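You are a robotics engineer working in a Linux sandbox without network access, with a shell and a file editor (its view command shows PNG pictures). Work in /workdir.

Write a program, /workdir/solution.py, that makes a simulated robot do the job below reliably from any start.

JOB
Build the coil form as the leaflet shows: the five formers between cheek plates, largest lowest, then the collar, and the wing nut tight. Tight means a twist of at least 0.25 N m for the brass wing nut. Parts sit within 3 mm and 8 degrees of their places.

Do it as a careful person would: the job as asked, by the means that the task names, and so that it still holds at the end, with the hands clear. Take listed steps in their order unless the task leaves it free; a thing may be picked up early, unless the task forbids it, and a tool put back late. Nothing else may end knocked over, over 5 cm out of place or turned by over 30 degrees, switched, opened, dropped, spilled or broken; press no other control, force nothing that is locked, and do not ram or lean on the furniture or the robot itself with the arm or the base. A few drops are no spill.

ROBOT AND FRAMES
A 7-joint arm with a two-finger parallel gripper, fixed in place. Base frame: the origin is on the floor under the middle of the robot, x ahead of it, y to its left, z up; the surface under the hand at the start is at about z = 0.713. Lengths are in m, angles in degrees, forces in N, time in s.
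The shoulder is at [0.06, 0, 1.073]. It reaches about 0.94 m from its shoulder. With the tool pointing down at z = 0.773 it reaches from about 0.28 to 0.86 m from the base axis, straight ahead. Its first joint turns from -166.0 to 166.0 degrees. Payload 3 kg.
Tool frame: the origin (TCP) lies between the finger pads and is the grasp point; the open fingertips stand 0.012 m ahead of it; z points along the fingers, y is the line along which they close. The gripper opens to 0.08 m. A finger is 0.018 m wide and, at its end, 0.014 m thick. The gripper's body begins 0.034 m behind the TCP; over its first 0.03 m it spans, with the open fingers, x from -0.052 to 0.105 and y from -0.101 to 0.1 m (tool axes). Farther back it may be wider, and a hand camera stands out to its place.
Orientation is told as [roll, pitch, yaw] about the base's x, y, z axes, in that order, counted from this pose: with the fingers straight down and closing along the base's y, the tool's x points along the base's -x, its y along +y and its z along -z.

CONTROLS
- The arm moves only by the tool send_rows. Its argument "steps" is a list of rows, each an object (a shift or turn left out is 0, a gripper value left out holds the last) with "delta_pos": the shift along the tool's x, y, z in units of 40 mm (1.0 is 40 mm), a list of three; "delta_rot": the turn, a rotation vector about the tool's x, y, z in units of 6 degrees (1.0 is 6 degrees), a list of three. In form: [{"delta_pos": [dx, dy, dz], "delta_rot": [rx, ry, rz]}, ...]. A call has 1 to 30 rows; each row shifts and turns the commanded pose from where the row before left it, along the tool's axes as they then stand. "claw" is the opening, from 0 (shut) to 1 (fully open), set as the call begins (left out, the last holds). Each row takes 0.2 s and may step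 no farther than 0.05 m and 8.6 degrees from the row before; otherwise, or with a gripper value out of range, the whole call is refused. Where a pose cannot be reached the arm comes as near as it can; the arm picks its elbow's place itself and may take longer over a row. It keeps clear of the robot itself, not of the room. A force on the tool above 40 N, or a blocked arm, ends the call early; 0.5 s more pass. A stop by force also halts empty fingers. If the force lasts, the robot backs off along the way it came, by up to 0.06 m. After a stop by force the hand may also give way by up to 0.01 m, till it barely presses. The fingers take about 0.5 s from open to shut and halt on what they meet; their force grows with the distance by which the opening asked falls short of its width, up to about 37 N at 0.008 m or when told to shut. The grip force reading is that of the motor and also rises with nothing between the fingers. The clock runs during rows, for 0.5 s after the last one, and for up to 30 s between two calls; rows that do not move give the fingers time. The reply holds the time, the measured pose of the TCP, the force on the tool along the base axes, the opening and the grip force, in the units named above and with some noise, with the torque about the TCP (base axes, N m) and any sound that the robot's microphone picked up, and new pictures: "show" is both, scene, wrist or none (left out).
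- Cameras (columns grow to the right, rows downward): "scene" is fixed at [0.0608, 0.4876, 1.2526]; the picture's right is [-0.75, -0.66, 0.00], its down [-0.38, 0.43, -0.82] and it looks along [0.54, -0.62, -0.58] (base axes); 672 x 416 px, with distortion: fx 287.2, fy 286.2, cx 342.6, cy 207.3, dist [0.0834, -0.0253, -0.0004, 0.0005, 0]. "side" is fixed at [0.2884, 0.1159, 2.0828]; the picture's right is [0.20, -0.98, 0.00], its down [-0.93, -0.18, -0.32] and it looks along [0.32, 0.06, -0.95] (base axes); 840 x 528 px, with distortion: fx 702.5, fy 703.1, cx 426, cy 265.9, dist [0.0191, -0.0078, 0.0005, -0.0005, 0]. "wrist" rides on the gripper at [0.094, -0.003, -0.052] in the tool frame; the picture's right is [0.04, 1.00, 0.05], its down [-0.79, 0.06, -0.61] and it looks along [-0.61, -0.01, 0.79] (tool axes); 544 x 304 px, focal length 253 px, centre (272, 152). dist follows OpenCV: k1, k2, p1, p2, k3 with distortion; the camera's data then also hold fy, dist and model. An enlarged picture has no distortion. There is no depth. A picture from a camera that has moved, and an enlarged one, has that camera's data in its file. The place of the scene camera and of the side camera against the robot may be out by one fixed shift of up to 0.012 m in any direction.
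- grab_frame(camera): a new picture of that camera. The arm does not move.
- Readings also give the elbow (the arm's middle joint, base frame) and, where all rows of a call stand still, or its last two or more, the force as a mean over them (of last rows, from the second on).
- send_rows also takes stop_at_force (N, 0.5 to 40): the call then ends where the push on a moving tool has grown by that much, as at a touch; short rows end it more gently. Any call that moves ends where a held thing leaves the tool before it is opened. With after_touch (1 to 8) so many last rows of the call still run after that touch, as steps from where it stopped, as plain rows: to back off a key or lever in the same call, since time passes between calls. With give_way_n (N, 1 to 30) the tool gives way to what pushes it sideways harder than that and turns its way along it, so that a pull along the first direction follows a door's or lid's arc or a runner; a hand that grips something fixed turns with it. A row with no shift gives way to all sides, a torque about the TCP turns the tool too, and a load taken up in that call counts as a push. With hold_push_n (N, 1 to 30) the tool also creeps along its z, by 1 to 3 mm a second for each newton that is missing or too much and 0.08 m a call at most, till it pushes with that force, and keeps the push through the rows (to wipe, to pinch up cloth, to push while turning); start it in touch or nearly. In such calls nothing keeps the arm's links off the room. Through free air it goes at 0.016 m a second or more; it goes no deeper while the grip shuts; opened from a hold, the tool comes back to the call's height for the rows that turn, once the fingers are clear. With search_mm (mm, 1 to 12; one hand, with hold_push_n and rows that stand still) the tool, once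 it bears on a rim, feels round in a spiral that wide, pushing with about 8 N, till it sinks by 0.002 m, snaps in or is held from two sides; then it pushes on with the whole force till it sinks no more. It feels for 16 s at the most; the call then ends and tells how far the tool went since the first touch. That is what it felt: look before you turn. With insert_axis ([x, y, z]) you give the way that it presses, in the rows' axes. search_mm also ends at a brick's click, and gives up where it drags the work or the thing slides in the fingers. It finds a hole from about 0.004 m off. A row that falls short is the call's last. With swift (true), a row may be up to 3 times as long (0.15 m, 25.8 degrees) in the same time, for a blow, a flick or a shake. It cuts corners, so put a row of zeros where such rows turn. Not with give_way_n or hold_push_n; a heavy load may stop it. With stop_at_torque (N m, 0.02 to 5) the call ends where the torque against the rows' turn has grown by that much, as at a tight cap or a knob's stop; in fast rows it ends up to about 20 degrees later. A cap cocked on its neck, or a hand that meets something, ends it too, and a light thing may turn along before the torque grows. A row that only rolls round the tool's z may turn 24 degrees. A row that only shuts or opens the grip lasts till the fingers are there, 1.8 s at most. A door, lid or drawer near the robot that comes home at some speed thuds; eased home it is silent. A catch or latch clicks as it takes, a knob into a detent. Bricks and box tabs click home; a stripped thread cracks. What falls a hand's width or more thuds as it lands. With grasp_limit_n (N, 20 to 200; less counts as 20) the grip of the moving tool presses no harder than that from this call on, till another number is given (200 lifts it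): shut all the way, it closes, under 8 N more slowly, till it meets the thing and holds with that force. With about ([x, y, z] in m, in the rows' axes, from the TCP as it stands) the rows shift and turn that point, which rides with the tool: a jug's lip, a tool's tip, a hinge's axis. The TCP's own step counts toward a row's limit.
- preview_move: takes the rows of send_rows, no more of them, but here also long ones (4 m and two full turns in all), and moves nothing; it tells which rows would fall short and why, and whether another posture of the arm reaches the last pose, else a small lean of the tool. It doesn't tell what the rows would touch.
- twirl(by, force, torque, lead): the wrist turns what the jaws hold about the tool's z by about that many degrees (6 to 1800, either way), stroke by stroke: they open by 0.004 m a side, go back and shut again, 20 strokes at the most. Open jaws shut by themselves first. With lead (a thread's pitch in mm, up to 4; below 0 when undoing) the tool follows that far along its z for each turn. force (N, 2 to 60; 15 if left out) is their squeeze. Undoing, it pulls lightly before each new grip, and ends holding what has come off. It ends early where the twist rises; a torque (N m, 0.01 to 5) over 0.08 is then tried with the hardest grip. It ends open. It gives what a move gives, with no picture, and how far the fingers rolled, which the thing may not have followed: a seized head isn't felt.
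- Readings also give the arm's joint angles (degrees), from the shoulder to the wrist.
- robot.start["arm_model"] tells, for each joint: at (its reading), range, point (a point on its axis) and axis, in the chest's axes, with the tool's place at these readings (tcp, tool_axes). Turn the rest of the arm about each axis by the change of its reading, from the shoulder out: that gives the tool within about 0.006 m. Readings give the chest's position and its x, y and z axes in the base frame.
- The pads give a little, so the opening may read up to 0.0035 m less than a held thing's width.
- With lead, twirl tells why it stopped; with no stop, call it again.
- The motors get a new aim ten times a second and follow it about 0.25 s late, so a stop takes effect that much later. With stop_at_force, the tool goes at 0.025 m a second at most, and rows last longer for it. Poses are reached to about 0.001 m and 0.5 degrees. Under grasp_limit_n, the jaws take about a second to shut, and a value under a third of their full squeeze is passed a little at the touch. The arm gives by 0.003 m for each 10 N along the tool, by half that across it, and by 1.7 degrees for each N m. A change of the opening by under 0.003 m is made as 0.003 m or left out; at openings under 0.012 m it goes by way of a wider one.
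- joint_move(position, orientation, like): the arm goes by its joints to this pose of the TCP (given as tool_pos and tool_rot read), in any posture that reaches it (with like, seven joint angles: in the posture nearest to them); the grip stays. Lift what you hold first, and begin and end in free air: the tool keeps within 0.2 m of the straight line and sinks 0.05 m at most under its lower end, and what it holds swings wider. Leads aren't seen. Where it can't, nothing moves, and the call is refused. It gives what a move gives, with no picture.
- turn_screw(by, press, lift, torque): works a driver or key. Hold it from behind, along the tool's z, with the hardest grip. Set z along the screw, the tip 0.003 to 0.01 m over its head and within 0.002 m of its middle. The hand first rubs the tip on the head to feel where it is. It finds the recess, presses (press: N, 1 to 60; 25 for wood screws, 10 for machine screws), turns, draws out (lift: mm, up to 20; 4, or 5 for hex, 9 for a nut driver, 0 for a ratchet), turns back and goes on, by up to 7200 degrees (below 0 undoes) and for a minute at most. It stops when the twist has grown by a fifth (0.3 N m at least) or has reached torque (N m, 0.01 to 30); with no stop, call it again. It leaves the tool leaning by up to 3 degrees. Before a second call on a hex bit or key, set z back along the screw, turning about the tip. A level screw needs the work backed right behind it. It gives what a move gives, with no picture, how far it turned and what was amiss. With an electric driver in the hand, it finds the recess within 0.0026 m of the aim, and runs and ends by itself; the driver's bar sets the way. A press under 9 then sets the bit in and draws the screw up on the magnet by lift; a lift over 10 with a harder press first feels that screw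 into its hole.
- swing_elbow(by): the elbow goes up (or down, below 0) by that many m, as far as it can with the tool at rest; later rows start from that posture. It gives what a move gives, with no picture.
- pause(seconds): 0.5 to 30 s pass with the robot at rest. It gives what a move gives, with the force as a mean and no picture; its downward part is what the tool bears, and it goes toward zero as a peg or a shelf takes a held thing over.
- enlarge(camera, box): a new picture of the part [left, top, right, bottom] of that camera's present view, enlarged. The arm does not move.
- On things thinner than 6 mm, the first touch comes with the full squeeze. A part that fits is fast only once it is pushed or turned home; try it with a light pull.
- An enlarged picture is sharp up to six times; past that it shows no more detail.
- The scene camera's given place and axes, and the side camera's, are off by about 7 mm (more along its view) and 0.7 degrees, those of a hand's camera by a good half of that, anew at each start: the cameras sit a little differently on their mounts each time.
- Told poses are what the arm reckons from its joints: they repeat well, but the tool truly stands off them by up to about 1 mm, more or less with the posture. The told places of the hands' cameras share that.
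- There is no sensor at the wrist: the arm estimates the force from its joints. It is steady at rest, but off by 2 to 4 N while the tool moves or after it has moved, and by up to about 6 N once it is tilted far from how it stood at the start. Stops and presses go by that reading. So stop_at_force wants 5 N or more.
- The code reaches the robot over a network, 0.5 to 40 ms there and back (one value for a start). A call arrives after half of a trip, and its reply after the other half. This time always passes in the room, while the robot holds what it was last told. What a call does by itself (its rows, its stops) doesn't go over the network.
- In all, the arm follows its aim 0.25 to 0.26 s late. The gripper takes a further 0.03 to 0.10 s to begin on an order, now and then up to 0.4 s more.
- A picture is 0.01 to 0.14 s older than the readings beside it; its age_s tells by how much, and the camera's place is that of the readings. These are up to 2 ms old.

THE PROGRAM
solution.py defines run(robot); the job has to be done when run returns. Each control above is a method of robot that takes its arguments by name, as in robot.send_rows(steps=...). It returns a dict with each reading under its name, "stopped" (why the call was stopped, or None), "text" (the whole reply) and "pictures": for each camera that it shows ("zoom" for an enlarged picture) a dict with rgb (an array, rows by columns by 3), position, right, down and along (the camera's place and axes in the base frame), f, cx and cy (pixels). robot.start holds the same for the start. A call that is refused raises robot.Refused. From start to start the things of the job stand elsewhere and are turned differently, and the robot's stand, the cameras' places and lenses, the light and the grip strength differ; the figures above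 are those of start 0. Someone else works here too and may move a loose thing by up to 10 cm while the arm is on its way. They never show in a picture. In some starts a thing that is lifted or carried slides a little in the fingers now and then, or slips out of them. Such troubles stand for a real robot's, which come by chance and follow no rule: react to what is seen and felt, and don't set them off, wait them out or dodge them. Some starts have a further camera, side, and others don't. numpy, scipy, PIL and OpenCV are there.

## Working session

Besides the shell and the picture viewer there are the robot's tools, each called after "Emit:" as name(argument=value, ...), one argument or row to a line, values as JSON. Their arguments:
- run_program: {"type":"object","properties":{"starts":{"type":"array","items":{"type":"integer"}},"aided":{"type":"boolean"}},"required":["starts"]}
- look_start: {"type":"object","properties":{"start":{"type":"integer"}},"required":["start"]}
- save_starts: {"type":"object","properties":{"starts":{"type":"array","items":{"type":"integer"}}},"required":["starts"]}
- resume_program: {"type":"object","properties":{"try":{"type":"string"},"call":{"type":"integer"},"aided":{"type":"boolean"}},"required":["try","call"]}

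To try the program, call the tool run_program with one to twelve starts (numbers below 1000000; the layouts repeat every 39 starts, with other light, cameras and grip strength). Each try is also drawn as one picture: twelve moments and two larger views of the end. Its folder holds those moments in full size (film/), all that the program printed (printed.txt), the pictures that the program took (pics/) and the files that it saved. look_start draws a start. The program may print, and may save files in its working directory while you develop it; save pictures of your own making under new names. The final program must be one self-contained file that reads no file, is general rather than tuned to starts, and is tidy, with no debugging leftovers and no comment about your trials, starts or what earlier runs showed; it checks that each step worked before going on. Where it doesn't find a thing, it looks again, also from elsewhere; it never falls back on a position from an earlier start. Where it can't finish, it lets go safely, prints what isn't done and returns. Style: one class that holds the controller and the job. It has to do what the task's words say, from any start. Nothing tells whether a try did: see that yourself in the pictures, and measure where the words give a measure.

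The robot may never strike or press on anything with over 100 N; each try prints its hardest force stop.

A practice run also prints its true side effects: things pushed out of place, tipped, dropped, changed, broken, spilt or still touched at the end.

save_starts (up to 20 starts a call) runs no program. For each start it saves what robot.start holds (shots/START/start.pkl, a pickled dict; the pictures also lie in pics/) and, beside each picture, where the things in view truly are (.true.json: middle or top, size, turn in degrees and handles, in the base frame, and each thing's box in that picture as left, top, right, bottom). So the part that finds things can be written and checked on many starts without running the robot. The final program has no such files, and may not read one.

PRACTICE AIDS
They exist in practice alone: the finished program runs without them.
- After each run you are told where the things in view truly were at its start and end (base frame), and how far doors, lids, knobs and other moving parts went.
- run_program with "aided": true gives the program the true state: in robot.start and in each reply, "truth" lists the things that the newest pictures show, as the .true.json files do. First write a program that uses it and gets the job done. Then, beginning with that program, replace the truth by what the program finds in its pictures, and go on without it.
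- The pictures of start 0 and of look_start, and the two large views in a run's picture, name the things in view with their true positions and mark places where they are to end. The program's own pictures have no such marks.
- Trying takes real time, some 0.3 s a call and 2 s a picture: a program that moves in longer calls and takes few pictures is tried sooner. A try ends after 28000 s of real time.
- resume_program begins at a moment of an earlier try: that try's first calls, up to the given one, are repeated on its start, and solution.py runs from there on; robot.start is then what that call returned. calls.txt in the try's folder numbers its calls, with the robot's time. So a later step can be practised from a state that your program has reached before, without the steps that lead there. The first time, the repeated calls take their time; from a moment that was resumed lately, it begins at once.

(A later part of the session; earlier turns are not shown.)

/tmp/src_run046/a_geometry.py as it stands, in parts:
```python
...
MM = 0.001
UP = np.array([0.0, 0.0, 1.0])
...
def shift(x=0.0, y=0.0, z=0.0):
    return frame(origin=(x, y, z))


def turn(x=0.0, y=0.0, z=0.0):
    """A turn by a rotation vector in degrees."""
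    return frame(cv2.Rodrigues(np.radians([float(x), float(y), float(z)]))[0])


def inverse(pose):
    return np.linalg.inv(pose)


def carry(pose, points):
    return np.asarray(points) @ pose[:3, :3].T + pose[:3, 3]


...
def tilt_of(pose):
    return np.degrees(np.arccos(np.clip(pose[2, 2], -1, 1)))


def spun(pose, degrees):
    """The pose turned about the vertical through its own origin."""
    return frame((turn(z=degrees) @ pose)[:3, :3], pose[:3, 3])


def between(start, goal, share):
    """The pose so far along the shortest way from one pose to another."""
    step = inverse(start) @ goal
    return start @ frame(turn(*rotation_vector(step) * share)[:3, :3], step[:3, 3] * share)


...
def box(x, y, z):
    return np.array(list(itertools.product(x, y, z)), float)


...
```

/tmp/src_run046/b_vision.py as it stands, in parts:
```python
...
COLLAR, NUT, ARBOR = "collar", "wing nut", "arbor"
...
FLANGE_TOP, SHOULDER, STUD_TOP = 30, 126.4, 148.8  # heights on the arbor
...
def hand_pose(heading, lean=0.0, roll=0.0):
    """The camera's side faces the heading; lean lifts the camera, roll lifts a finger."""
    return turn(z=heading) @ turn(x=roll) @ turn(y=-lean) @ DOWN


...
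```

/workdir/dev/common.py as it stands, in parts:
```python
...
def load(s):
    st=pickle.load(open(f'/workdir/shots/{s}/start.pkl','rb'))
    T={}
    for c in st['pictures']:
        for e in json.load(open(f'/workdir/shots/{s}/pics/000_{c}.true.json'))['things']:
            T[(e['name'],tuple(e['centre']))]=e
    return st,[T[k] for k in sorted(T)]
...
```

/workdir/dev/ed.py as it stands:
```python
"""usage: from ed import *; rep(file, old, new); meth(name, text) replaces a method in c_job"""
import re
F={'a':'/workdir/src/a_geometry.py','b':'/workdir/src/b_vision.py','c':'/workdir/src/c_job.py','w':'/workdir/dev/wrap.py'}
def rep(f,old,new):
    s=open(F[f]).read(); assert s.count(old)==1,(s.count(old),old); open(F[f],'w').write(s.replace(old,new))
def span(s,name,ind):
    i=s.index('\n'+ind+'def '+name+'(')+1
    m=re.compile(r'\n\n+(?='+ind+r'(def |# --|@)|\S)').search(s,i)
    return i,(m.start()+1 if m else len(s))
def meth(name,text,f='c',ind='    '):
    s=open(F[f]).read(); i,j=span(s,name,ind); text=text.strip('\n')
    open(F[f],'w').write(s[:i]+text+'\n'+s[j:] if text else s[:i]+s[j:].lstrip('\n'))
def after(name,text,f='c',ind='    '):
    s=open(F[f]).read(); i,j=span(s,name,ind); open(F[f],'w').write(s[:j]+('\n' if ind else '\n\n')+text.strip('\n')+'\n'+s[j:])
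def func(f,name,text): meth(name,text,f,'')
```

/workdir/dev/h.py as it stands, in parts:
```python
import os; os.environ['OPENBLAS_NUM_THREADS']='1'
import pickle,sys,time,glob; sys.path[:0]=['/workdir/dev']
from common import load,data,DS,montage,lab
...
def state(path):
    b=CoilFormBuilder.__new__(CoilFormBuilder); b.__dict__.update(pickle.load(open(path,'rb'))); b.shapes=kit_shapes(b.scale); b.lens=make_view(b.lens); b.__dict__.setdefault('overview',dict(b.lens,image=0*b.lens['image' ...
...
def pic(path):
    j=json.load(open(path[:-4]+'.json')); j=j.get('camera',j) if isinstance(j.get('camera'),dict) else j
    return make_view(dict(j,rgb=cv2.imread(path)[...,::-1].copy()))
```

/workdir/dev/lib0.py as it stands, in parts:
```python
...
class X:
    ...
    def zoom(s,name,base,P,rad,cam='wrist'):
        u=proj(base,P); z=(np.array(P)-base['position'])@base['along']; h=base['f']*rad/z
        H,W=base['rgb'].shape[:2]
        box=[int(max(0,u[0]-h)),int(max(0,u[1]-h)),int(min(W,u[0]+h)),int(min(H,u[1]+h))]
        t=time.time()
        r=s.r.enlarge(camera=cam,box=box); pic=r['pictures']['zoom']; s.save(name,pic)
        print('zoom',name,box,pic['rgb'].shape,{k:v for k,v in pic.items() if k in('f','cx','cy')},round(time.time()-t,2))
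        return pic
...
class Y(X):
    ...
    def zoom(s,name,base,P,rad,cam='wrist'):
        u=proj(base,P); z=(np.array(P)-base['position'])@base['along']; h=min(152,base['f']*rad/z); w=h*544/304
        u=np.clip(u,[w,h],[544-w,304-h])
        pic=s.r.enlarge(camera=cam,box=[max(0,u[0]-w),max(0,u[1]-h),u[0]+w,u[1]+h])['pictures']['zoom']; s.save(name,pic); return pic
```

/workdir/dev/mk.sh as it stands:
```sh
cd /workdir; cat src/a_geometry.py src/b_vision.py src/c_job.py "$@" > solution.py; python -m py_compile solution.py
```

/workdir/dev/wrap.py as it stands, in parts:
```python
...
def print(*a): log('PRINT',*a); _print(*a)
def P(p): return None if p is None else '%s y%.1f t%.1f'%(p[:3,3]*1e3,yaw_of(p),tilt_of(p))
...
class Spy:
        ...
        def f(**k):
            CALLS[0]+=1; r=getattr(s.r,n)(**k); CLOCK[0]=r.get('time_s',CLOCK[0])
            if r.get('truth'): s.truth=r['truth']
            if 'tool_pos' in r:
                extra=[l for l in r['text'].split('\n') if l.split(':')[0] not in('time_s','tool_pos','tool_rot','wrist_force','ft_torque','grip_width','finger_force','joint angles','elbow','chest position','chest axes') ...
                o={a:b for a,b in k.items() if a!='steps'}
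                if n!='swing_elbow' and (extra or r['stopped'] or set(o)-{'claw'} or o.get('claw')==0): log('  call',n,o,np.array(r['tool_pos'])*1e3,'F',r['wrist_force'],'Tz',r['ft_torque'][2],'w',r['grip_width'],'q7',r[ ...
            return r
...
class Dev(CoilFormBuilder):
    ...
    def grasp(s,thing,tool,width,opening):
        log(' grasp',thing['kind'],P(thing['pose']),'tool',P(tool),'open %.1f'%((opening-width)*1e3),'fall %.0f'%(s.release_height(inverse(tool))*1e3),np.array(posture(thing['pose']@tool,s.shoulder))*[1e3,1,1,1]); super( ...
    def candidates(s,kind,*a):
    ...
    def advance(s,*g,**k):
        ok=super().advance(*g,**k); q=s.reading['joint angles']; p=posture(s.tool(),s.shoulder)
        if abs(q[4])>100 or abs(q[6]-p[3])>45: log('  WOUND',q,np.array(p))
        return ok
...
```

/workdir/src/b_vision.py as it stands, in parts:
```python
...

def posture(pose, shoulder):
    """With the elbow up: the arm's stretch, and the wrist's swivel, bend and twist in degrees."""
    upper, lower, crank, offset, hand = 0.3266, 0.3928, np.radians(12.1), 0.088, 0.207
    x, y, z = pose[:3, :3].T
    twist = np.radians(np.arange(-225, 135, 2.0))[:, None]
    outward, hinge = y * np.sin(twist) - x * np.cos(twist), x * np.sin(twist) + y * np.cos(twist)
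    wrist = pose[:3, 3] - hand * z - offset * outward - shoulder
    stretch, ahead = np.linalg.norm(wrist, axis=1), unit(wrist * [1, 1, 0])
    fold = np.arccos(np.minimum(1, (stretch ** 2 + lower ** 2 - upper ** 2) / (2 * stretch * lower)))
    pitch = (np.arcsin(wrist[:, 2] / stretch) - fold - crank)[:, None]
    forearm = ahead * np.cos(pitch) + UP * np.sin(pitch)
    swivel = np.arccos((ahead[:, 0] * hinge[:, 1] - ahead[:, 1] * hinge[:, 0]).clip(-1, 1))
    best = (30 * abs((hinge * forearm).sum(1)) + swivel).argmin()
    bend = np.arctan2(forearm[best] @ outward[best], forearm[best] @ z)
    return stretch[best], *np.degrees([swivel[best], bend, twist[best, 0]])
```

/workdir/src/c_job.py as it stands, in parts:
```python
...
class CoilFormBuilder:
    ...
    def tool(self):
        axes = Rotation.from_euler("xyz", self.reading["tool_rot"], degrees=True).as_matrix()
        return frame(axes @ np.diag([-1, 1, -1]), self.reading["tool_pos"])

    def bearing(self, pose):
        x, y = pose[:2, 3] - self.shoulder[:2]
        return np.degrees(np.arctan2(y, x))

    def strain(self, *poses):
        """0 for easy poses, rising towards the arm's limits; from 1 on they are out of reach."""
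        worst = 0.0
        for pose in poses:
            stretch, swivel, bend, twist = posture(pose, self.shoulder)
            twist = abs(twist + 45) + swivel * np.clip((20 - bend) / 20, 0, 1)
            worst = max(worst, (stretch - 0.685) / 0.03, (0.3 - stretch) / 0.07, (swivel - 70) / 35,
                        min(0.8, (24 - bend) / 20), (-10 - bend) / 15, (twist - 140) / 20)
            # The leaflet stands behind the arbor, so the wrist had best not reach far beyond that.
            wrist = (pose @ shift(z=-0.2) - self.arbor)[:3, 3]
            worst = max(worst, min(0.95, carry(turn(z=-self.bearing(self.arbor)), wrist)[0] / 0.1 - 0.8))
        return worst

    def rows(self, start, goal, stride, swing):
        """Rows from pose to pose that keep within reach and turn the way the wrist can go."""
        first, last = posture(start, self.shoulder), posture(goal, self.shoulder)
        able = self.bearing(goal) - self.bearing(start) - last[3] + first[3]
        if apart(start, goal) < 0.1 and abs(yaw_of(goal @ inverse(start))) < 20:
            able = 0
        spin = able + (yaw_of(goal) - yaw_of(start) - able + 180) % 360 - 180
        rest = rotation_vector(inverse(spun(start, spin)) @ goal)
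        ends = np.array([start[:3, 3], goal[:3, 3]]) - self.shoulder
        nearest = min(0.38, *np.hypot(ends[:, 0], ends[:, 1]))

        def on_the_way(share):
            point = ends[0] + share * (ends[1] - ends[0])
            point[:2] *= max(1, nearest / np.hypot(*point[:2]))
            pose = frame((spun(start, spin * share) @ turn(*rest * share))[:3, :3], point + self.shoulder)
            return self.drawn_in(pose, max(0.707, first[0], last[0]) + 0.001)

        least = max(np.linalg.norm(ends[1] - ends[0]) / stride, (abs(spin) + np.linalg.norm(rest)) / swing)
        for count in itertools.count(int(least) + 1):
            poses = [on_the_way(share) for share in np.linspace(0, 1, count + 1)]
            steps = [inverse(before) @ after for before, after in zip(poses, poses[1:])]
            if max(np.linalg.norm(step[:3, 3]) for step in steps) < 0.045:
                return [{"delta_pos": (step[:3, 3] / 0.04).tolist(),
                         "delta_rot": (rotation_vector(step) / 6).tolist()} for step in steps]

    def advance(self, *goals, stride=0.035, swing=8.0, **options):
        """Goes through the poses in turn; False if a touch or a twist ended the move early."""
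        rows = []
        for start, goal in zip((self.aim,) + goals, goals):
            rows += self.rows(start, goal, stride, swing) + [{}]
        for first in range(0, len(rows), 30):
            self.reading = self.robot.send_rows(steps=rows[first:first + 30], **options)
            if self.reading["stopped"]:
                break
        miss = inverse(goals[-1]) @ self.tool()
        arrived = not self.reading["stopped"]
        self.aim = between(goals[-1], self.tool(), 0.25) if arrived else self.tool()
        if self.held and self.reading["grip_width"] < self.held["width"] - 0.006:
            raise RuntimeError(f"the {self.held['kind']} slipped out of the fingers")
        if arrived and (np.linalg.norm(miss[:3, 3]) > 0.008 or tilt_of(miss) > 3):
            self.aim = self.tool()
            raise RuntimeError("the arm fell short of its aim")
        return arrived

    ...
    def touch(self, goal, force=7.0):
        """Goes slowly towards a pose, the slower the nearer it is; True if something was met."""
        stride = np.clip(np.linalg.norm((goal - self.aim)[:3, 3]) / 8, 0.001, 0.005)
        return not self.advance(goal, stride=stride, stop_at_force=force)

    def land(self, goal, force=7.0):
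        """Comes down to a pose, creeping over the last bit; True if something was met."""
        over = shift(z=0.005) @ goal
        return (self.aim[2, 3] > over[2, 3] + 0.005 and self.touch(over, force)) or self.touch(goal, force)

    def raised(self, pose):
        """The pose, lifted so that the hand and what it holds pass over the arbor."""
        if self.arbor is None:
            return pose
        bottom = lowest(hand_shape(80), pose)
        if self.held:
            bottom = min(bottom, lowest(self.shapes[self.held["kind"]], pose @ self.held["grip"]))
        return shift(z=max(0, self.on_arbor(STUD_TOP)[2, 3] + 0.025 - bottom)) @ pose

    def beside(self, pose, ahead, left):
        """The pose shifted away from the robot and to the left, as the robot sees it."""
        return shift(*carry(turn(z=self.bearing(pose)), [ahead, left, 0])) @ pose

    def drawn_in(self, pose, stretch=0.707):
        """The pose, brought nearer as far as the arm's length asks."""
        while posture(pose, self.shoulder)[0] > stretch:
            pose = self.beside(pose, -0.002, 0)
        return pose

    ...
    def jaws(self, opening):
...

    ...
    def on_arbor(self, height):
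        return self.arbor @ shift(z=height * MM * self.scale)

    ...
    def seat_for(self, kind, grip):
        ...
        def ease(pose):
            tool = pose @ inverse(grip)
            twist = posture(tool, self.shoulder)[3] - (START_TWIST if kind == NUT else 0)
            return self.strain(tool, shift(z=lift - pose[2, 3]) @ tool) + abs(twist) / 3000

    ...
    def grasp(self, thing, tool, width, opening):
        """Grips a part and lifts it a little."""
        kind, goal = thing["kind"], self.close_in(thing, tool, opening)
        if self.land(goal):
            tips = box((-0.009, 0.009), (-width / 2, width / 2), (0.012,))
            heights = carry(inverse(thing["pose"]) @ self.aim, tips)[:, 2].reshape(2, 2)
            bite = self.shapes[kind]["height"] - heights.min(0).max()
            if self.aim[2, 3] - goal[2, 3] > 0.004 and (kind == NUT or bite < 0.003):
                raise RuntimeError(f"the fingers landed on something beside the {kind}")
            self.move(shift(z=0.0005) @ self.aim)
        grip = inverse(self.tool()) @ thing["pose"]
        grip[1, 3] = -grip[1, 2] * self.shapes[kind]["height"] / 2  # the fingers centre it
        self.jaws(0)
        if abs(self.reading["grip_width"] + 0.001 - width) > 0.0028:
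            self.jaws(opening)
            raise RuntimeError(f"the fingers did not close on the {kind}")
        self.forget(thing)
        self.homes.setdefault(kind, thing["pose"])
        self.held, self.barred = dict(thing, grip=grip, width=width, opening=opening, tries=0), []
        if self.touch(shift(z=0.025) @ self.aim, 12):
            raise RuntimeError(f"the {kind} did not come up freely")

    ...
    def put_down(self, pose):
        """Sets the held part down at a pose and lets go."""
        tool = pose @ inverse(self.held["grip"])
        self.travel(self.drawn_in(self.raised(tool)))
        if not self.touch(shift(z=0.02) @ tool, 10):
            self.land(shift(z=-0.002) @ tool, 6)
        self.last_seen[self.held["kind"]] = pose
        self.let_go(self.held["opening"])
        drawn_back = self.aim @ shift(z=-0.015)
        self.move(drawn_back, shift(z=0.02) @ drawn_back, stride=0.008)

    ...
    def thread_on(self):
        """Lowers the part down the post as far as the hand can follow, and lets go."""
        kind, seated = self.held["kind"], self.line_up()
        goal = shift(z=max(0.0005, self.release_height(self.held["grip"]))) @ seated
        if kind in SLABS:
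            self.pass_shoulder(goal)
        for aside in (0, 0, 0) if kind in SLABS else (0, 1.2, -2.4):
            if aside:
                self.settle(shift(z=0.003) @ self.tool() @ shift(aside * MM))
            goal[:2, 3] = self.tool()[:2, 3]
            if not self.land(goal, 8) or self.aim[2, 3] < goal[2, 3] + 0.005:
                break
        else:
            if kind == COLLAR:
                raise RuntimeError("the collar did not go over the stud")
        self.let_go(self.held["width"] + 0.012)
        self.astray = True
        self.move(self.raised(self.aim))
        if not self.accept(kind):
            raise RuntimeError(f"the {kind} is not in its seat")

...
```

```bash
cd /workdir/dev && cat > /tmp/e7.py <<'X'
import sys; sys.path.insert(0,'/workdir/dev')
from ed import *
meth('land','')
rep('c','/ 8, 0.001, 0.005)','/ 8, 0.0025, 0.005)')
rep('c','if self.land(goal):','if self.touch(goal):')
rep('c','self.land(shift(z=-0.002) @ tool, 6)','self.touch(shift(z=-0.002) @ tool, 6)')
rep('c','if not self.land(goal, 8)','if not self.touch(goal, 8)')
rep('c','''            if self.aim[2, 3] - goal[2, 3] > 0.004 and (kind == NUT or bite < 0.003):
''','''            leeway = 0.004 if tilt_of(thing["pose"]) < 45 else 0.007
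            if self.aim[2, 3] - goal[2, 3] > leeway and (kind == NUT or bite < 0.003):
''')
rep('c','''        if self.held and self.reading["grip_width"] < self.held["width"] - 0.006:
            self.last_seen[self.held["kind"]] = self.tool()
            self.held, self.astray = None, True
''','''        if self.held:
            self.jaws(0)
            if self.reading["grip_width"] < 0.0015:
                self.last_seen[self.held["kind"]] = self.tool()
                self.held, self.astray = None, True
            elif self.slipped():  # it has only turned, and is to be set down
                self.held.update(width=self.reading["grip_width"], tries=3)
''')
rep('c','''        if self.held and self.reading["grip_width"] < self.held["width"] - 0.006:
            raise RuntimeError(f"the {self.held['kind']} slipped out of the fingers")
''','''        if self.held and self.slipped():
            raise RuntimeError(f"the {self.held['kind']} slipped")
''')
after('let_go','''
    def slipped(self):
        return self.reading["grip_width"] < max(self.held["width"] - 0.006, 0.0015)
''')
rep('b','''def posture(pose, shoulder):
    """With the elbow up: the arm's stretch, and the wrist's swivel, bend and twist in degrees."""
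''','''Posture = collections.namedtuple("Posture", "stretch swivel bend twist forearm")


def posture(pose, shoulder):
    """With the elbow up: the arm's stretch, the wrist's three angles and points inside the forearm."""
''')
rep('b','''    return stretch[best], *np.degrees([swivel[best], bend, twist[best, 0]])''',
'''    core = shoulder + wrist[best] + box((0, -0.08, -0.16), (-0.06, 0, 0.06), (0,)) @ [forearm[best], hinge[best], UP]
    return Posture(stretch[best], *np.degrees([swivel[best], bend, twist[best, 0]]), core)''')
s=open(F['c']).read()
s=s.replace('self.shoulder)[3]','self.shoulder).twist').replace('self.shoulder)[0]','self.shoulder).stretch')
s=s.replace('last[3] + first[3]','last.twist + first.twist').replace('first[0], last[0]','first.stretch, last.stretch')
s=s.replace('stretch, swivel, bend, twist = posture','stretch, swivel, bend, twist, forearm = posture')
open(F['c'],'w').write(s)
rep('w',"np.array(posture(thing['pose']@tool,s.shoulder))","np.array(posture(thing['pose']@tool,s.shoulder)[:4])")
rep('w',"q,np.array(p))","q,np.array(p[:4]))")
X
python /tmp/e7.py && cd .. && sh dev/mk.sh dev/wrap.py && grep -h -B1 "slipped out" runs/046*/log.txt runs/024*/log.txt | grep -o " w [0-9.]*" | tr '\n' ' '; grep -h -A1 DROP runs/032*/log.txt | head -0; grep -h -B1 " DROP " runs/032_start28*/log.txt | grep -o " w [-0-9.]*" | sort | uniq -c
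cat > /tmp/t.py <<'X'
import sys; sys.path.insert(0,'/workdir/dev')
from h import *
def room(b,tool):
    x,y,z=carry(inverse(b.arbor),posture(tool,b.shoulder).forearm).T
    r=np.hypot(np.maximum(0,np.hypot(x,y)-.055),np.maximum(0,z-STUD_TOP*MM*b.scale)).reshape(3,3).min(0)
    return r*1e3,round(z.min()*1e3)
for run,call in [('023_start220',739),('023_start221',908),('047_start321',709),('045_start262',None)]:
    d='/workdir/runs/'+run; sts=sorted(glob.glob(d+'/ov/st*.pkl'),key=lambda f:int(f.split('/st')[-1][:-4]))
    b=state([f for f in sts if call is None or int(f.split('/st')[-1][:-4])<call][-1]); print(run,len(b.stack))
    if run=='023_start220': T=[shift(.8527,.2976,.753)@hand_pose(h,30) for h in (143.2+21.8+180,)]
    if run=='023_start221': T=[shift(.6241,.5904,.7599)@hand_pose(12.2,30)]
    if run=='047_start321':
        j=json.load(open(sorted(glob.glob(d+'/pics/*zoom.json'),key=lambda f:int(os.path.basename(f).split('_')[0]))[-1])); v=pic(sorted(glob.glob(d+'/pics/*zoom.png'),key=lambda f:int(os.path.basename(f).split('_')[0]))[-1])
        t=v['told']@inverse(b.bracket); t[:3,3]=.3426,.6449,.7416; g=spun(t,20); g[:3,3]=.4074,.6775,.7415; print(P(t)); T=[between(t,g,k) for k in (0,.25,.5,.75,1)]
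    if call is None: T=[shift(.5869,.4471,.7336)@hand_pose(135,50)]
    for t in T: print('  ',*room(b,t),np.array(posture(t,b.shoulder)[:4]))
X
python /tmp/t.py
```

```text
 w 0.0  w 0.0  w 0.0  w 0.0  w 0.0  w 0.0  w 0.0049  w 0.0  w 0.0  w 0.0179  w 0.0  w 0.0  w 0.0  w 0.0  w 0.0  w 0.0  w 0.0  w 0.0  w 0.0  w 0.0  w 0.0  w 0.0  w 0.0  w 0.0075  w 0.0      19  w 0.0
023_start220 9
   [82.8 56.6 30.3] 181 [   0.7   32.4   34.5 -119. ]
023_start221 9
   [89.8 59.7 32. ] 190 [   0.7   39.1   27.2 -113. ]
047_start321 12
[342.6 644.9 741.6] y-179.9 t140.2
   [118.8  96.1  97.5] 180 [  0.6  63.8  42.6 -57. ]
   [111.   81.9  76.8] 176 [  0.6  66.2  39.  -61. ]
   [107.   70.9  54.4] 173 [  0.6  70.2  35.4 -63. ]
   [102.2  61.8  34.2] 168 [  0.6  72.3  31.6 -67. ]
   [96.7 54.1 17.9] 162 [  0.6  72.4  27.6 -73. ]
045_start262 9
   [211.9 179.1 161.1] 177 [ 0.7 51.1 71.8 45. ]
```

```bash
cd /workdir && python dev/t4.py > /tmp/t4_before.txt; cd dev && cat > /tmp/e8.py <<'X'
import sys; sys.path.insert(0,'/workdir/dev')
from ed import *
meth('strain','''
    def strain(self, *poses):
        """0 for easy poses, rising towards the arm's limits; from 1 on they are out of reach."""
        strains = [0.0]
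        for pose in poses:
            stretch, swivel, bend, twist, forearm = posture(pose, self.shoulder)
            twist = abs(twist + 45) + swivel * np.clip((20 - bend) / 20, 0, 1)
            strains += [(stretch - 0.685) / 0.03, (0.3 - stretch) / 0.07, (swivel - 70) / 35,
                        min(0.8, (24 - bend) / 20), (-10 - bend) / 15, (twist - 140) / 20]
            # The forearm has to keep off the stack and the bench.
            x, y, z = (forearm - self.on_arbor(STUD_TOP)[:3, 3]).T
            room = min(np.hypot(np.maximum(np.hypot(x, y) - 0.055, 0), np.maximum(z, 0)).min(), z.min() + 0.1)
            strains.append((0.075 - room) / 0.03)
            # The leaflet stands behind the arbor, so the wrist had best not reach far beyond that.
            wrist = (pose @ shift(z=-0.2) - self.arbor)[:3, 3]
            strains.append(min(0.95, carry(turn(z=-self.bearing(self.arbor)), wrist)[0] / 0.1 - 0.8))
        return max(strains)
''')
X
python /tmp/e8.py && cd .. && sh dev/mk.sh dev/wrap.py && python dev/t4.py > /tmp/t4_after.txt; sed -i 's/([0-9]*s/(/g' /tmp/t4_before.txt /tmp/t4_after.txt; diff /tmp/t4_before.txt /tmp/t4_after.txt; wc -l /tmp/t4_after.txt
```

```text
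1c1
< 0 0.0 2.2o3 0.0 0.2 0.1 0.2 0.2 0.0 0.2 0.0 0.5 0.0 0.3
---
> 0 0.0 2.2o3 0.1 0.2 0.2 0.2 0.2 0.0 0.4 0.0 0.5 0.0 0.3
5c5
< 4 0.2 0.4 0.2 0.8 0.4 0.4 0.0 0.0 0.3 D1.4( o36 12mm -20deg) 0.2 0.0 L2.0
---
> 4 0.2 0.4 0.2 0.8 0.4 0.7 0.0 0.0 0.3 D1.4( o36 12mm -20deg) 0.2 0.0 L2.0
15c15
< 14 0.2 1.1 0.0 D2.2( o63 45mm -20deg) 0.0 0.3 0.0 0.8 0.0 0.3 0.0 0.0 0.0
---
> 14 0.2 1.1 0.0 D2.2( o63 45mm -20deg) 0.0 0.5 0.0 0.8 0.0 0.3 0.0 0.0 0.0
26,27c26,27
< 25 0.2 0.6 0.0 1.3 0.0 0.2 0.2 0.3 0.0 0.0 0.2 0.0 L1.4
< 26 0.1 0.2 0.0 D2.2( o66 45mm -40deg) 0.3 0.2 0.0 0.0 0.0 0.2 0.0 0.0 0.0
---
> 25 0.2 0.6 0.0 1.3 0.0 1.0 0.2 0.3 0.0 0.0 0.2 0.0 L1.5
> 26 0.1 0.2 0.0 D2.3( o66 75mm -20deg) 0.3 0.2 0.0 0.0 0.0 0.2 0.0 0.0 0.0
30c30
< 29 0.1 0.8 0.0 0.3 0.0 0.2 0.1 0.0 0.2 0.8 0.1 0.0 0.1
---
> 29 0.1 0.8 0.0 0.3 0.0 0.4 0.1 0.0 0.2 0.8 0.1 0.0 0.1
39 /tmp/t4_after.txt
```

```bash
cd /workdir && ls && wc -l src/*.py dev/wrap.py && cat dev/mk.sh && cat dev/sum.sh && cat dev/l.sh
```

```text
__pycache__
dev
pics
runs
shots
solution.py
src
start0
  240 src/a_geometry.py
  244 src/b_vision.py
 1019 src/c_job.py
   89 dev/wrap.py
 1592 total
cd /workdir; cat src/a_geometry.py src/b_vision.py src/c_job.py "$@" > solution.py; python -m py_compile solution.py
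# short summary of the logs of a run
for d in /workdir/runs/$1*; do echo "== $(basename $d)"; grep -h "PRINT\|END\|^[A-Za-z.]*Error\|^[A-Za-z.]*Refused" $d/log.txt | cut -c1-${2:-150}; grep -h " twist " $d/log.txt | awk '{printf "%s ",$4}'; echo " wound $(grep -c WOUND $d/log.txt)"; done
# l.sh run_start from to [width]
awk -v a=$2 -v b=$3 '$1>=a && $1<=b' /workdir/runs/$1/log.txt | sed "s/stopped in row/STOP/; s/the force on the tool changed by.*//; s/call send_rows//; s/'stop_at_force'/saf/; s/'//g; s/  */ /g; s/ hsv.*//" | grep -v "genexpr\|TRUTH" | cut -c1-${4:-200}
```

```bash
cd /workdir && cat src/a_geometry.py
```

```text
"""Builds the coil form: plates and formers on the arbor, then the collar and the wing nut."""
import collections
import functools
import itertools

import cv2
import numpy as np
from scipy.optimize import least_squares
from scipy.spatial import ConvexHull
from scipy.spatial.transform import Rotation

MM = 0.001
UP = np.array([0.0, 0.0, 1.0])


# ---------------------------------------------------------------- poses, as 4 x 4 matrices

def frame(axes=np.eye(3), origin=(0, 0, 0)):
    pose = np.eye(4)
    pose[:3, :3], pose[:3, 3] = axes, origin
    return pose


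def shift(x=0.0, y=0.0, z=0.0):
    return frame(origin=(x, y, z))


def turn(x=0.0, y=0.0, z=0.0):
    """A turn by a rotation vector in degrees."""
    return frame(cv2.Rodrigues(np.radians([float(x), float(y), float(z)]))[0])


def inverse(pose):
    return np.linalg.inv(pose)


def carry(pose, points):
    return np.asarray(points) @ pose[:3, :3].T + pose[:3, 3]


def rotation_vector(pose):
    return Rotation.from_matrix(pose[:3, :3]).as_rotvec(degrees=True)


def yaw_of(pose):
    return np.degrees(np.arctan2(-pose[0, 1], pose[1, 1]))


def tilt_of(pose):
    return np.degrees(np.arccos(np.clip(pose[2, 2], -1, 1)))


def spun(pose, degrees):
    """The pose turned about the vertical through its own origin."""
    return frame((turn(z=degrees) @ pose)[:3, :3], pose[:3, 3])


def between(start, goal, share):
    """The pose so far along the shortest way from one pose to another."""
    step = inverse(start) @ goal
    return start @ frame(turn(*rotation_vector(step) * share)[:3, :3], step[:3, 3] * share)


def upright(pose, z=None):
    """The pose without its tilt, and at another height if one is given."""
    return shift(*pose[:2, 3], pose[2, 3] if z is None else z) @ turn(z=yaw_of(pose))


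def apart(a, b):
    """Level distance between two poses."""
    return np.hypot(*(a[:2, 3] - b[:2, 3]))


def unit(vectors):
    return vectors / np.maximum(np.linalg.norm(vectors, axis=-1, keepdims=True), 1e-12)


# ---------------------------------------------------------------- shapes

def outline(length, width, radius, z):
    """The corners of a level rectangle with rounded corners."""
    arc = np.linspace(0, np.pi / 2, 9 if radius else 1)
    corners = []
    for quarter, (sx, sy) in enumerate([(1, 1), (-1, 1), (-1, -1), (1, -1)]):
        for angle in arc + quarter * np.pi / 2:
            corners.append((sx * (length / 2 - radius) + radius * np.cos(angle),
                            sy * (width / 2 - radius) + radius * np.sin(angle), z))
    return np.array(corners)


def circle(diameter, z):
    return outline(diameter, diameter, diameter / 2, z)


def box(x, y, z):
    return np.array(list(itertools.product(x, y, z)), float)


def faces_of(corners):
    """The planes that bound the convex hull of some corners."""
    return np.unique(ConvexHull(corners).equations.round(7), axis=0)


def build_shape(solids, rims, scale, spacing):
    """A union of convex solids, given by their corners in mm, with rims drawn on level faces.

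    Each sample of its edges holds a point, the piece of edge it stands for and the normals
    of the two faces that meet there. A rim comes with 1 if it faces up and -1 if down.
    """
    solids = [np.vstack(corners) * MM * scale for corners in solids]
    lines = []
    for corners in solids:
        hull = ConvexHull(corners)
        for face, (triangle, neighbours) in enumerate(zip(hull.simplices, hull.neighbors)):
            for k, other in enumerate(neighbours):
                first, second = hull.equations[[face, other], :3]
                if other > face and first @ second < 0.9999:
                    lines.append((*corners[np.delete(triangle, k)], first, second))
    for rim, facing in rims:
        rim = rim * MM * scale
        lines += [(a, b, facing * UP, 0 * UP) for a, b in zip(rim, np.roll(rim, 1, 0))]
    edges = []
    for a, b, first, second in lines:
        count = int(np.ceil(np.linalg.norm(b - a) / (spacing * MM * scale) - 1e-6))
        edges += [(a + (b - a) * (k + 0.5) / count, (b - a) / count, first, second)
                  for k in range(count)]
    corners = np.vstack(solids)
    return {"edges": np.array(edges), "solids": [faces_of(c) for c in solids],
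            "corners": corners, "height": corners[:, 2].max(),
            "width": 2 * np.linalg.norm(corners[:, :2], axis=1).max()}


def hidden(faces, points, eye, margin):
    """Which points a convex solid, grown by a margin, hides from the eye."""
    near = points @ faces[:, :3].T + faces[:, 3] - margin
    slope = near - (faces[:, :3] @ eye + faces[:, 3] - margin)
    crossing = near / np.where(slope == 0, 1e-12, slope)
    enters = np.where(slope >= 0, crossing, 0).max(1)
    leaves = np.where(slope < 0, crossing, 1).min(1)
    return np.maximum(enters, 0) < np.minimum(leaves, 1)


def seen_edges(shape, pose, eye, covers=()):
    """The outline and the creases that the eye sees: points and pieces, in the shape's frame."""
    points, pieces, first, second = shape["edges"].transpose(1, 0, 2)
    local_eye = carry(inverse(pose), eye)
    sight = local_eye - points
    one, two = (first * sight).sum(1) > 0, (second * sight).sum(1) > 0
    drawn = (one != two) | (one & ((first * second).sum(1) < 0.85))
    points, pieces = points[drawn], pieces[drawn]
    seen = np.ones(len(points), bool)
    for faces in shape["solids"]:
        seen &= ~hidden(faces, points, local_eye, -0.03 * MM)
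    for cover, place in covers:
        back = inverse(place)
        for faces in cover["solids"]:
            seen &= ~hidden(faces, carry(back @ pose, points), carry(back, eye), 0.7 * MM)
    return points[seen], pieces[seen]


# ---------------------------------------------------------------- pictures

def make_view(picture):
    """A picture together with the pose of its camera as told."""
    axes = np.column_stack([picture["right"], picture["down"], picture["along"]])
    told = frame(Rotation.from_matrix(axes).as_matrix(), picture["position"])
    image = cv2.GaussianBlur(np.asarray(picture["rgb"], np.float32), (0, 0), 0.7)
    return dict(picture, told=told, camera=told, image=image, covers=[])


def project(view, points):
    local = (np.asarray(points) - view["camera"][:3, 3]) @ view["camera"][:3, :3]
    depth = np.maximum(local[..., 2], 1e-3)
    x, y = local[..., 0] / depth, local[..., 1] / depth
    if "dist" in view:
        square = np.minimum(x * x + y * y, 2.5)
        gain = 1 + view["dist"][0] * square + view["dist"][1] * square ** 2
        x, y = x * gain, y * gain
    return np.stack([view["cx"] - 0.5 + view["f"] * x,
                     view["cy"] - 0.5 + view.get("fy", view["f"]) * y], -1)


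def in_picture(view, pixels, border=3):
    rows, columns = view["image"].shape[:2]
    return ((pixels >= border) & (pixels < [columns - border, rows - border])).all(-1)


def sample(view, pixels):
    pixels = pixels.astype(np.float32)
    return cv2.remap(view["image"], pixels[..., 0], pixels[..., 1], cv2.INTER_LINEAR,
                     borderMode=cv2.BORDER_REPLICATE)


def trace(view, shape, pose, reach):
    """Looks across each expected edge, as far as reach, for the edge in the picture.

    Returns the shape's points, where they were found, the edges' normals, the size of a
    pixel there, how clear each find is (0 to 1) and the length it stands for.
    """
    points, pieces = seen_edges(shape, pose, view["camera"][:3, 3], view["covers"])
    inside = in_picture(view, project(view, carry(pose, points)))
    points, pieces = points[inside], pieces[inside]
    if len(points) < 2:
        return None
    pixels = project(view, carry(pose, points))
    along = project(view, carry(pose, points + pieces)) - pixels
    size = carry(inverse(view["camera"]) @ pose, points)[:, 2] / view["f"]
    length = np.linalg.norm(along, axis=1) * size
    along = unit(along)
    normal = along[:, ::-1] * [-1, 1]
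    span = np.maximum(reach / size, 1.5)[:, None]
    steps = np.arange(-np.ceil(span.max()) - 2, np.ceil(span.max()) + 2.1, 0.5)
    line = pixels[:, None] + steps[:, None] * normal[:, None]
    profile = np.mean([sample(view, line + k * along[:, None]) for k in (-3, -1.5, 0, 1.5, 3)], 0)
    slope = np.linalg.norm(profile[:, 2:] - profile[:, :-2], axis=2)
    before, peak, after, steps = slope[:, :-2], slope[:, 1:-1], slope[:, 2:], steps[2:-2]
    clear = ((peak > before) & (peak >= after) & (abs(steps) <= span)) * peak ** 2 / (peak ** 2 + 16)
    best = np.arange(len(points)), (clear * np.exp(-(steps / span) ** 2)).argmax(1)
    offset = steps + 0.25 * (before - after) / np.minimum(before - 2 * peak + after, -1e-6)
    found = pixels + np.where(clear > 0, offset, 0)[best][:, None] * normal
    return points, found, normal, size, clear[best], length


def adjust(sightings, values, reaches, prior):
    """Varies the values till the (view, shape, pose) triples they give lie on the edges seen."""
    for reach in np.multiply(reaches, MM):
        traces = [trace(*sighting, reach) for sighting in sightings(values)]

        def misfit(trial):
            errors = [prior(trial)]
            for (view, _, pose), edge in zip(sightings(trial), traces):
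                if edge is not None:
                    points, found, normal, size, clear, length = edge
                    off = ((project(view, carry(pose, points)) - found) * normal).sum(1) * size
                    off /= np.maximum(reach / 4, size / 3)
                    errors.append(np.sign(off) * np.sqrt(np.log1p(off ** 2) * clear * length / (4 * MM)))
            return np.concatenate(errors)

        values = least_squares(misfit, values, max_nfev=6).x
    return values
```

```bash
cd /workdir && cat src/b_vision.py
```

```text
def edge_field(image, faintest):
    """The direction of the colour edge at each pixel, as a doubled angle; faint edges count less."""
    across = cv2.Sobel(image, cv2.CV_32F, 1, 0, scale=1 / 8)
    down = cv2.Sobel(image, cv2.CV_32F, 0, 1, scale=1 / 8)
    xx, yy, xy = [cv2.GaussianBlur((a * b).sum(2), (0, 0), 1.0)
                  for a, b in [(across, across), (down, down), (across, down)]]
    grain = faintest * (1 + np.median(xx + yy))
    return np.dstack([yy - xx, -2 * xy]) / (xx + yy + grain)[..., None]


def doubled(pieces):
    """Pieces of edge as doubled angles, keeping their lengths."""
    x, y = pieces.T
    return np.column_stack([x * x - y * y, 2 * x * y]) / np.maximum(np.hypot(x, y), 1e-12)[:, None]


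def agreement(shape, pose, views):
    """How well the edges in the pictures bear out a shape at this pose, from 0 to 1."""
    agreed, expected = 0.0, 1e-9
    for view in views:
        if "field" not in view:
            view["field"] = edge_field(view["image"], 0.05)
        points, pieces = seen_edges(shape, pose, view["camera"][:3, 3], view["covers"])
        pixels = project(view, carry(pose, points))
        inside = in_picture(view, pixels)
        along = doubled(project(view, carry(pose, points + pieces)) - pixels)[inside]
        columns, rows = np.rint(pixels[inside]).astype(int).T
        agreed += (view["field"][rows, columns] * along).sum()
        expected += np.linalg.norm(along, axis=1).sum()
    return agreed / max(expected, 150)


def coloured(image, colour):
    """Where a picture has a colour, given as a range of hue and a range of saturation."""
    hue, saturation, _ = cv2.split(cv2.cvtColor(image / 255, cv2.COLOR_RGB2HSV))
    hue_from, hue_to, palest, richest = colour
    return ((hue - hue_from) % 360 <= hue_to - hue_from) & (saturation >= palest) & (saturation <= richest)


def inward(shape, points):
    """Points of a shape's edges, drawn in to where its own colour shows."""
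    return points * [0.75, 0.75, 0.5] + UP * np.median(shape["corners"][:, 2]) / 2


def match(shape, pose, view, half, yaws, step, count=1):
    """Slides and spins a shape over a level square round a pose; gives the best (score, pose)."""
    overhead = pose[:3, 3] + 100 * UP
    top = seen_edges(shape, pose, overhead)[0]
    level = np.median(carry(pose, top)[:, 2])
    top = top[np.linalg.norm(top[:, :2], axis=1) > 0.17 * shape["width"]]
    eye = view["camera"][:3, 3] if half < 0.05 else overhead
    rim, span = int((shape["width"] / 2 + 0.012) / step), int(half / step)
    ticks = np.arange(-rim - span, rim + span + 1) * step
    x, y = np.meshgrid(ticks + pose[0, 3], ticks + pose[1, 3])
    pixels = project(view, np.dstack([x, y, np.full_like(x, level)]))
    blur = 0.35 * step * view["f"] / np.linalg.norm(view["camera"][:3, 3] - pose[:3, 3])
    plan = sample({"image": cv2.GaussianBlur(view["image"], (0, 0), blur)}, pixels)
    field = np.dstack([edge_field(plan, 0.3 if step < MM else 2), coloured(plan, shape["colour"]) - 1.0])
    field = np.where(in_picture(view, pixels)[..., None], field, [0, 0, -0.5]).astype(np.float32)

    def flat(points):
        cast = eye + (points - eye) * ((level - eye[2]) / (points[:, 2:] - eye[2]))
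        return (cast - pose[:3, 3])[:, :2] / step + rim

    scores = []
    for yaw in yaws:
        placed = spun(pose, yaw)
        points, pieces = seen_edges(shape, placed, eye)
        cells = flat(carry(placed, points))
        along = doubled(flat(carry(placed, points + pieces)) - cells)
        used = (abs(carry(placed, points)[:, 2] - level) < 0.017) & (abs(cells - rim) < rim).all(1)
        cells, along = cells[used], along[used]
        face = flat(carry(placed, inward(shape, top))).clip(0, 2 * rim)
        template = np.zeros((2 * rim + 1, 2 * rim + 1, 3), np.float32)
        np.add.at(template[..., :2], tuple(np.rint(cells).astype(int).T[::-1]),
                  along / np.linalg.norm(along, axis=1).sum())
        np.add.at(template[..., 2], tuple(np.rint(face).astype(int).T[::-1]), 0.5 / len(face))
        scores.append(cv2.matchTemplate(field, template, cv2.TM_CCORR))
    best, which, places = np.max(scores, 0), np.argmax(scores, 0), []
    for _ in range(count):
        row, column = np.unravel_index(best.argmax(), best.shape)
        offset = shift((column - span) * step, (row - span) * step)
        places.append((best[row, column], offset @ spun(pose, yaws[which[row, column]])))
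        cv2.circle(best, (int(column), int(row)), int(shape["width"] / 4 / step), -1, -1)
    return places


def nudged(pose, values):
    """The pose shifted (mm) and turned about its origin (degrees), in the base's axes."""
    return frame((turn(*values[3:6]) @ pose)[:3, :3], pose[:3, 3] + values[:3] * MM)


def fit(shape, pose, views, tilt=0.1, height=8.0, reaches=(3, 1.5, 0.8, 0.5)):
    """Refines a pose whose tilt (degrees) and height (mm) are about that unsure."""
    unsure = np.array([20, 20, height, tilt, tilt, 20])
    values = adjust(lambda v: [(view, shape, nudged(pose, v)) for view in views],
                    np.zeros(6), reaches, lambda v: v / unsure)
    pose = nudged(pose, values)
    return agreement(shape, pose, views), pose


def colour_share(shape, pose, view):
    """How much of a part's face, between its outline and its hole, shows the part's colour."""
    points = seen_edges(shape, pose, view["camera"][:3, 3], view["covers"])[0]
    points = points[np.linalg.norm(points[:, :2], axis=1) > 0.19 * shape["width"]]
    pixels = project(view, carry(pose, inward(shape, points)))
    pixels = pixels[None, in_picture(view, pixels)]
    return coloured(sample(view, pixels), shape["colour"]).mean() if pixels.size else 0.0


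def locate(shape, pose, views, half, yaws):
    """Finds a part near a pose, at that height and tilt unless others fit clearly better."""
    likeness, matched = match(shape, pose, views[0], half, yaws, 0.0007)[0]
    if likeness < 0.15:
        return 0.0, pose
    pose = max((fit(shape, start, views[:1], tilt=0.03, height=0.03) for start in (matched, pose)),
               key=lambda found: found[0])[1]
    score = agreement(shape, pose, views)
    for tilt in (0.03, 15):
        freer = fit(shape, pose, views, tilt, reaches=(5, 3, 1.5, 0.8, 0.5))
        if freer[0] > score + 0.04 + 0.008 * max(0.0, min(20, tilt_of(freer[1])) - tilt_of(pose)):
            score, pose = freer
    if score > 0.5 and colour_share(shape, pose, views[0]) < 0.3:
        return 0.0, pose
    return score, pose


# ---------------------------------------------------------------- the kit, in mm at its usual size

SLABS = {  # length, width, radius of the corners, thickness
    "cheek plate": (108, 56, 16.3, 5),
    "red former": (92, 44, 19.2, 14),
    "yellow former": (82, 40, 17.3, 14),
    "green former": (72, 36, 15.2, 14),
    "blue former": (62, 32, 13.2, 14),
    "white former": (52, 28, 11.2, 14),
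}
PLATE, *FORMERS = SLABS
COLLAR, NUT, ARBOR = "collar", "wing nut", "arbor"
ORDER = [kind for former in FORMERS for kind in (PLATE, former)] + [PLATE, COLLAR, NUT]
COLOURS = {  # hue from, hue to, least and most saturation
    PLATE: (-25, 36, 0.12, 1), "red former": (-18, 20, 0.35, 1), "yellow former": (30, 72, 0.25, 1),
    "green former": (90, 170, 0.18, 1), "blue former": (185, 245, 0.25, 1),
    "white former": (0, 360, 0, 0.55), COLLAR: (0, 360, 0, 0.55), NUT: (12, 70, 0.25, 1),
    ARBOR: (95, 205, 0.07, 0.75),
}
FLANGE_TOP, SHOULDER, STUD_TOP = 30, 126.4, 148.8  # heights on the arbor
BOARD_TOP, BATTEN_TOP = 9, 19  # heights over the bench at which the parts are laid out
RESTS = [(0, 0), (13, 0), (0, 90)]  # how a former or the collar can lie: height over its board and tilt
NUT_RESTS = [(0, 0), (90, 17), (90, -17), (124, 0), (180, 0)]  # how the nut can lie: tilt and roll
WING = [(7, 1.7), (12.5, 3), (19.6, 9.6), (22.5, 13.8), (21.4, 19.4), (19, 22), (13.4, 21), (7, 11.3)]


@functools.cache
def kit_shapes(scale):
    """The shape of each thing: x runs along it and the origin is the middle of its underside."""
    shapes = {}
    for kind, (length, width, radius, height) in SLABS.items():
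        body = [outline(length, width, radius, z) for z in (0, height)]
        hole = [(outline(16.6, 10.6, 0, height), 1), (outline(16.6, 10.6, 0, 0), -1)]
        shapes[kind] = build_shape([body], hole, scale, 2)
    shapes[COLLAR] = build_shape([[circle(32, 0.4), circle(32, 10.2), circle(30.4, 11)]],
                                 [(circle(10.3, 11), 1), (circle(10.3, 0.4), -1)], scale, 1.6)
    wings = [[(side * x, y, z) for x, z in WING for y in (-1.8, 1.8)] for side in (1, -1)]
    shapes[NUT] = build_shape([[circle(17.8, 0.2), circle(17.8, 12)]] + wings,
                              [(circle(8.9, 12), 1), (circle(8.9, 0.2), -1)], scale, 1.2)
    shapes[ARBOR] = build_shape([
        [outline(143.7 + 6 * np.cos(a), 103.7 + 6 * np.cos(a), 0, 12.6 + side * (6 + 3 * np.sin(a)))
         for a in np.radians([0, 30, 60, 90]) for side in (1, -1)],
        [circle(43.8, 21.6), circle(43.8, FLANGE_TOP - 0.7), circle(42.3, FLANGE_TOP)],
        [outline(16, 10, 0, FLANGE_TOP), outline(16, 10, 0, SHOULDER), outline(10.6, 5.4, 0, 129.4)],
        [circle(8, SHOULDER), circle(8, STUD_TOP - 1.3), circle(6.1, STUD_TOP)]], [], scale, 2)
    return {kind: dict(shape, colour=COLOURS[kind]) for kind, shape in shapes.items()}


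# ---------------------------------------------------------------- the hand, in mm in the tool's frame

DOWN = frame(np.diag([1.0, -1.0, -1.0]))  # fingers down, the camera towards x


@functools.cache
def hand_shape(opening):
    """Fingers at an opening in whole mm, then body, cable box, camera, its bracket and wrist."""
    solids = []
    for side in (1, -1):
        def across(near, far):
            return side * (opening / 2 + near), side * (opening / 2 + far)
        solids += [[box((-9, 9), across(0, 14), (-6.5, 12))],
                   [box((-10.5, 10.5), across(7, 15), (-6.5,)),
                    box((-10.5, 10.5), across(10, 26.5), (-27, -36))]]
    solids += [[box((-21, 21), (-105, 105), (-33,)), box((-33, 33), (-108, 108), (-90, -104))],
               [box((-56, -20), (-40, 40), (-54, -104))],
               [box((72, 125), (-35, 35), (-33, -95))],
               [box((20, 110), (-20, 20), (-80, -104))],
               [circle(116, -100), circle(116, -290)]]
    return build_shape(solids, [], 1, 8)


def hand_pose(heading, lean=0.0, roll=0.0):
    """The camera's side faces the heading; lean lifts the camera, roll lifts a finger."""
    return turn(z=heading) @ turn(x=roll) @ turn(y=-lean) @ DOWN


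def tip_depth(lean):
    """How far the fingers' lowest corner lies under the tool's origin."""
    return 0.012 * np.cos(np.radians(lean)) + 0.009 * abs(np.sin(np.radians(lean)))


def gap(one, others):
    """The least distance from a (shape, pose) to other such pairs; below 0 where they overlap."""
    least = 1.0
    for other in others:
        for (shape, pose), (solid, place) in [(one, other), (other, one)]:
            points = carry(inverse(place) @ pose, shape["edges"][:, 0])
            for faces in solid["solids"]:
                least = min(least, (points @ faces[:, :3].T + faces[:, 3]).max(1).min())
    return least


def lowest(shape, pose):
    return carry(pose, shape["corners"])[:, 2].min()


Posture = collections.namedtuple("Posture", "stretch swivel bend twist forearm")


def posture(pose, shoulder):
    """With the elbow up: the arm's stretch, the wrist's three angles and points inside the forearm."""
    upper, lower, crank, offset, hand = 0.3266, 0.3928, np.radians(12.1), 0.088, 0.207
    x, y, z = pose[:3, :3].T
    twist = np.radians(np.arange(-225, 135, 2.0))[:, None]
    outward, hinge = y * np.sin(twist) - x * np.cos(twist), x * np.sin(twist) + y * np.cos(twist)
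    wrist = pose[:3, 3] - hand * z - offset * outward - shoulder
    stretch, ahead = np.linalg.norm(wrist, axis=1), unit(wrist * [1, 1, 0])
    fold = np.arccos(np.minimum(1, (stretch ** 2 + lower ** 2 - upper ** 2) / (2 * stretch * lower)))
    pitch = (np.arcsin(wrist[:, 2] / stretch) - fold - crank)[:, None]
    forearm = ahead * np.cos(pitch) + UP * np.sin(pitch)
    swivel = np.arccos((ahead[:, 0] * hinge[:, 1] - ahead[:, 1] * hinge[:, 0]).clip(-1, 1))
    best = (30 * abs((hinge * forearm).sum(1)) + swivel).argmin()
    bend = np.arctan2(forearm[best] @ outward[best], forearm[best] @ z)
    core = shoulder + wrist[best] + box((0, -0.08, -0.16), (-0.06, 0, 0.06), (0,)) @ [forearm[best], hinge[best], UP]
    return Posture(stretch[best], *np.degrees([swivel[best], bend, twist[best, 0]]), core)
```

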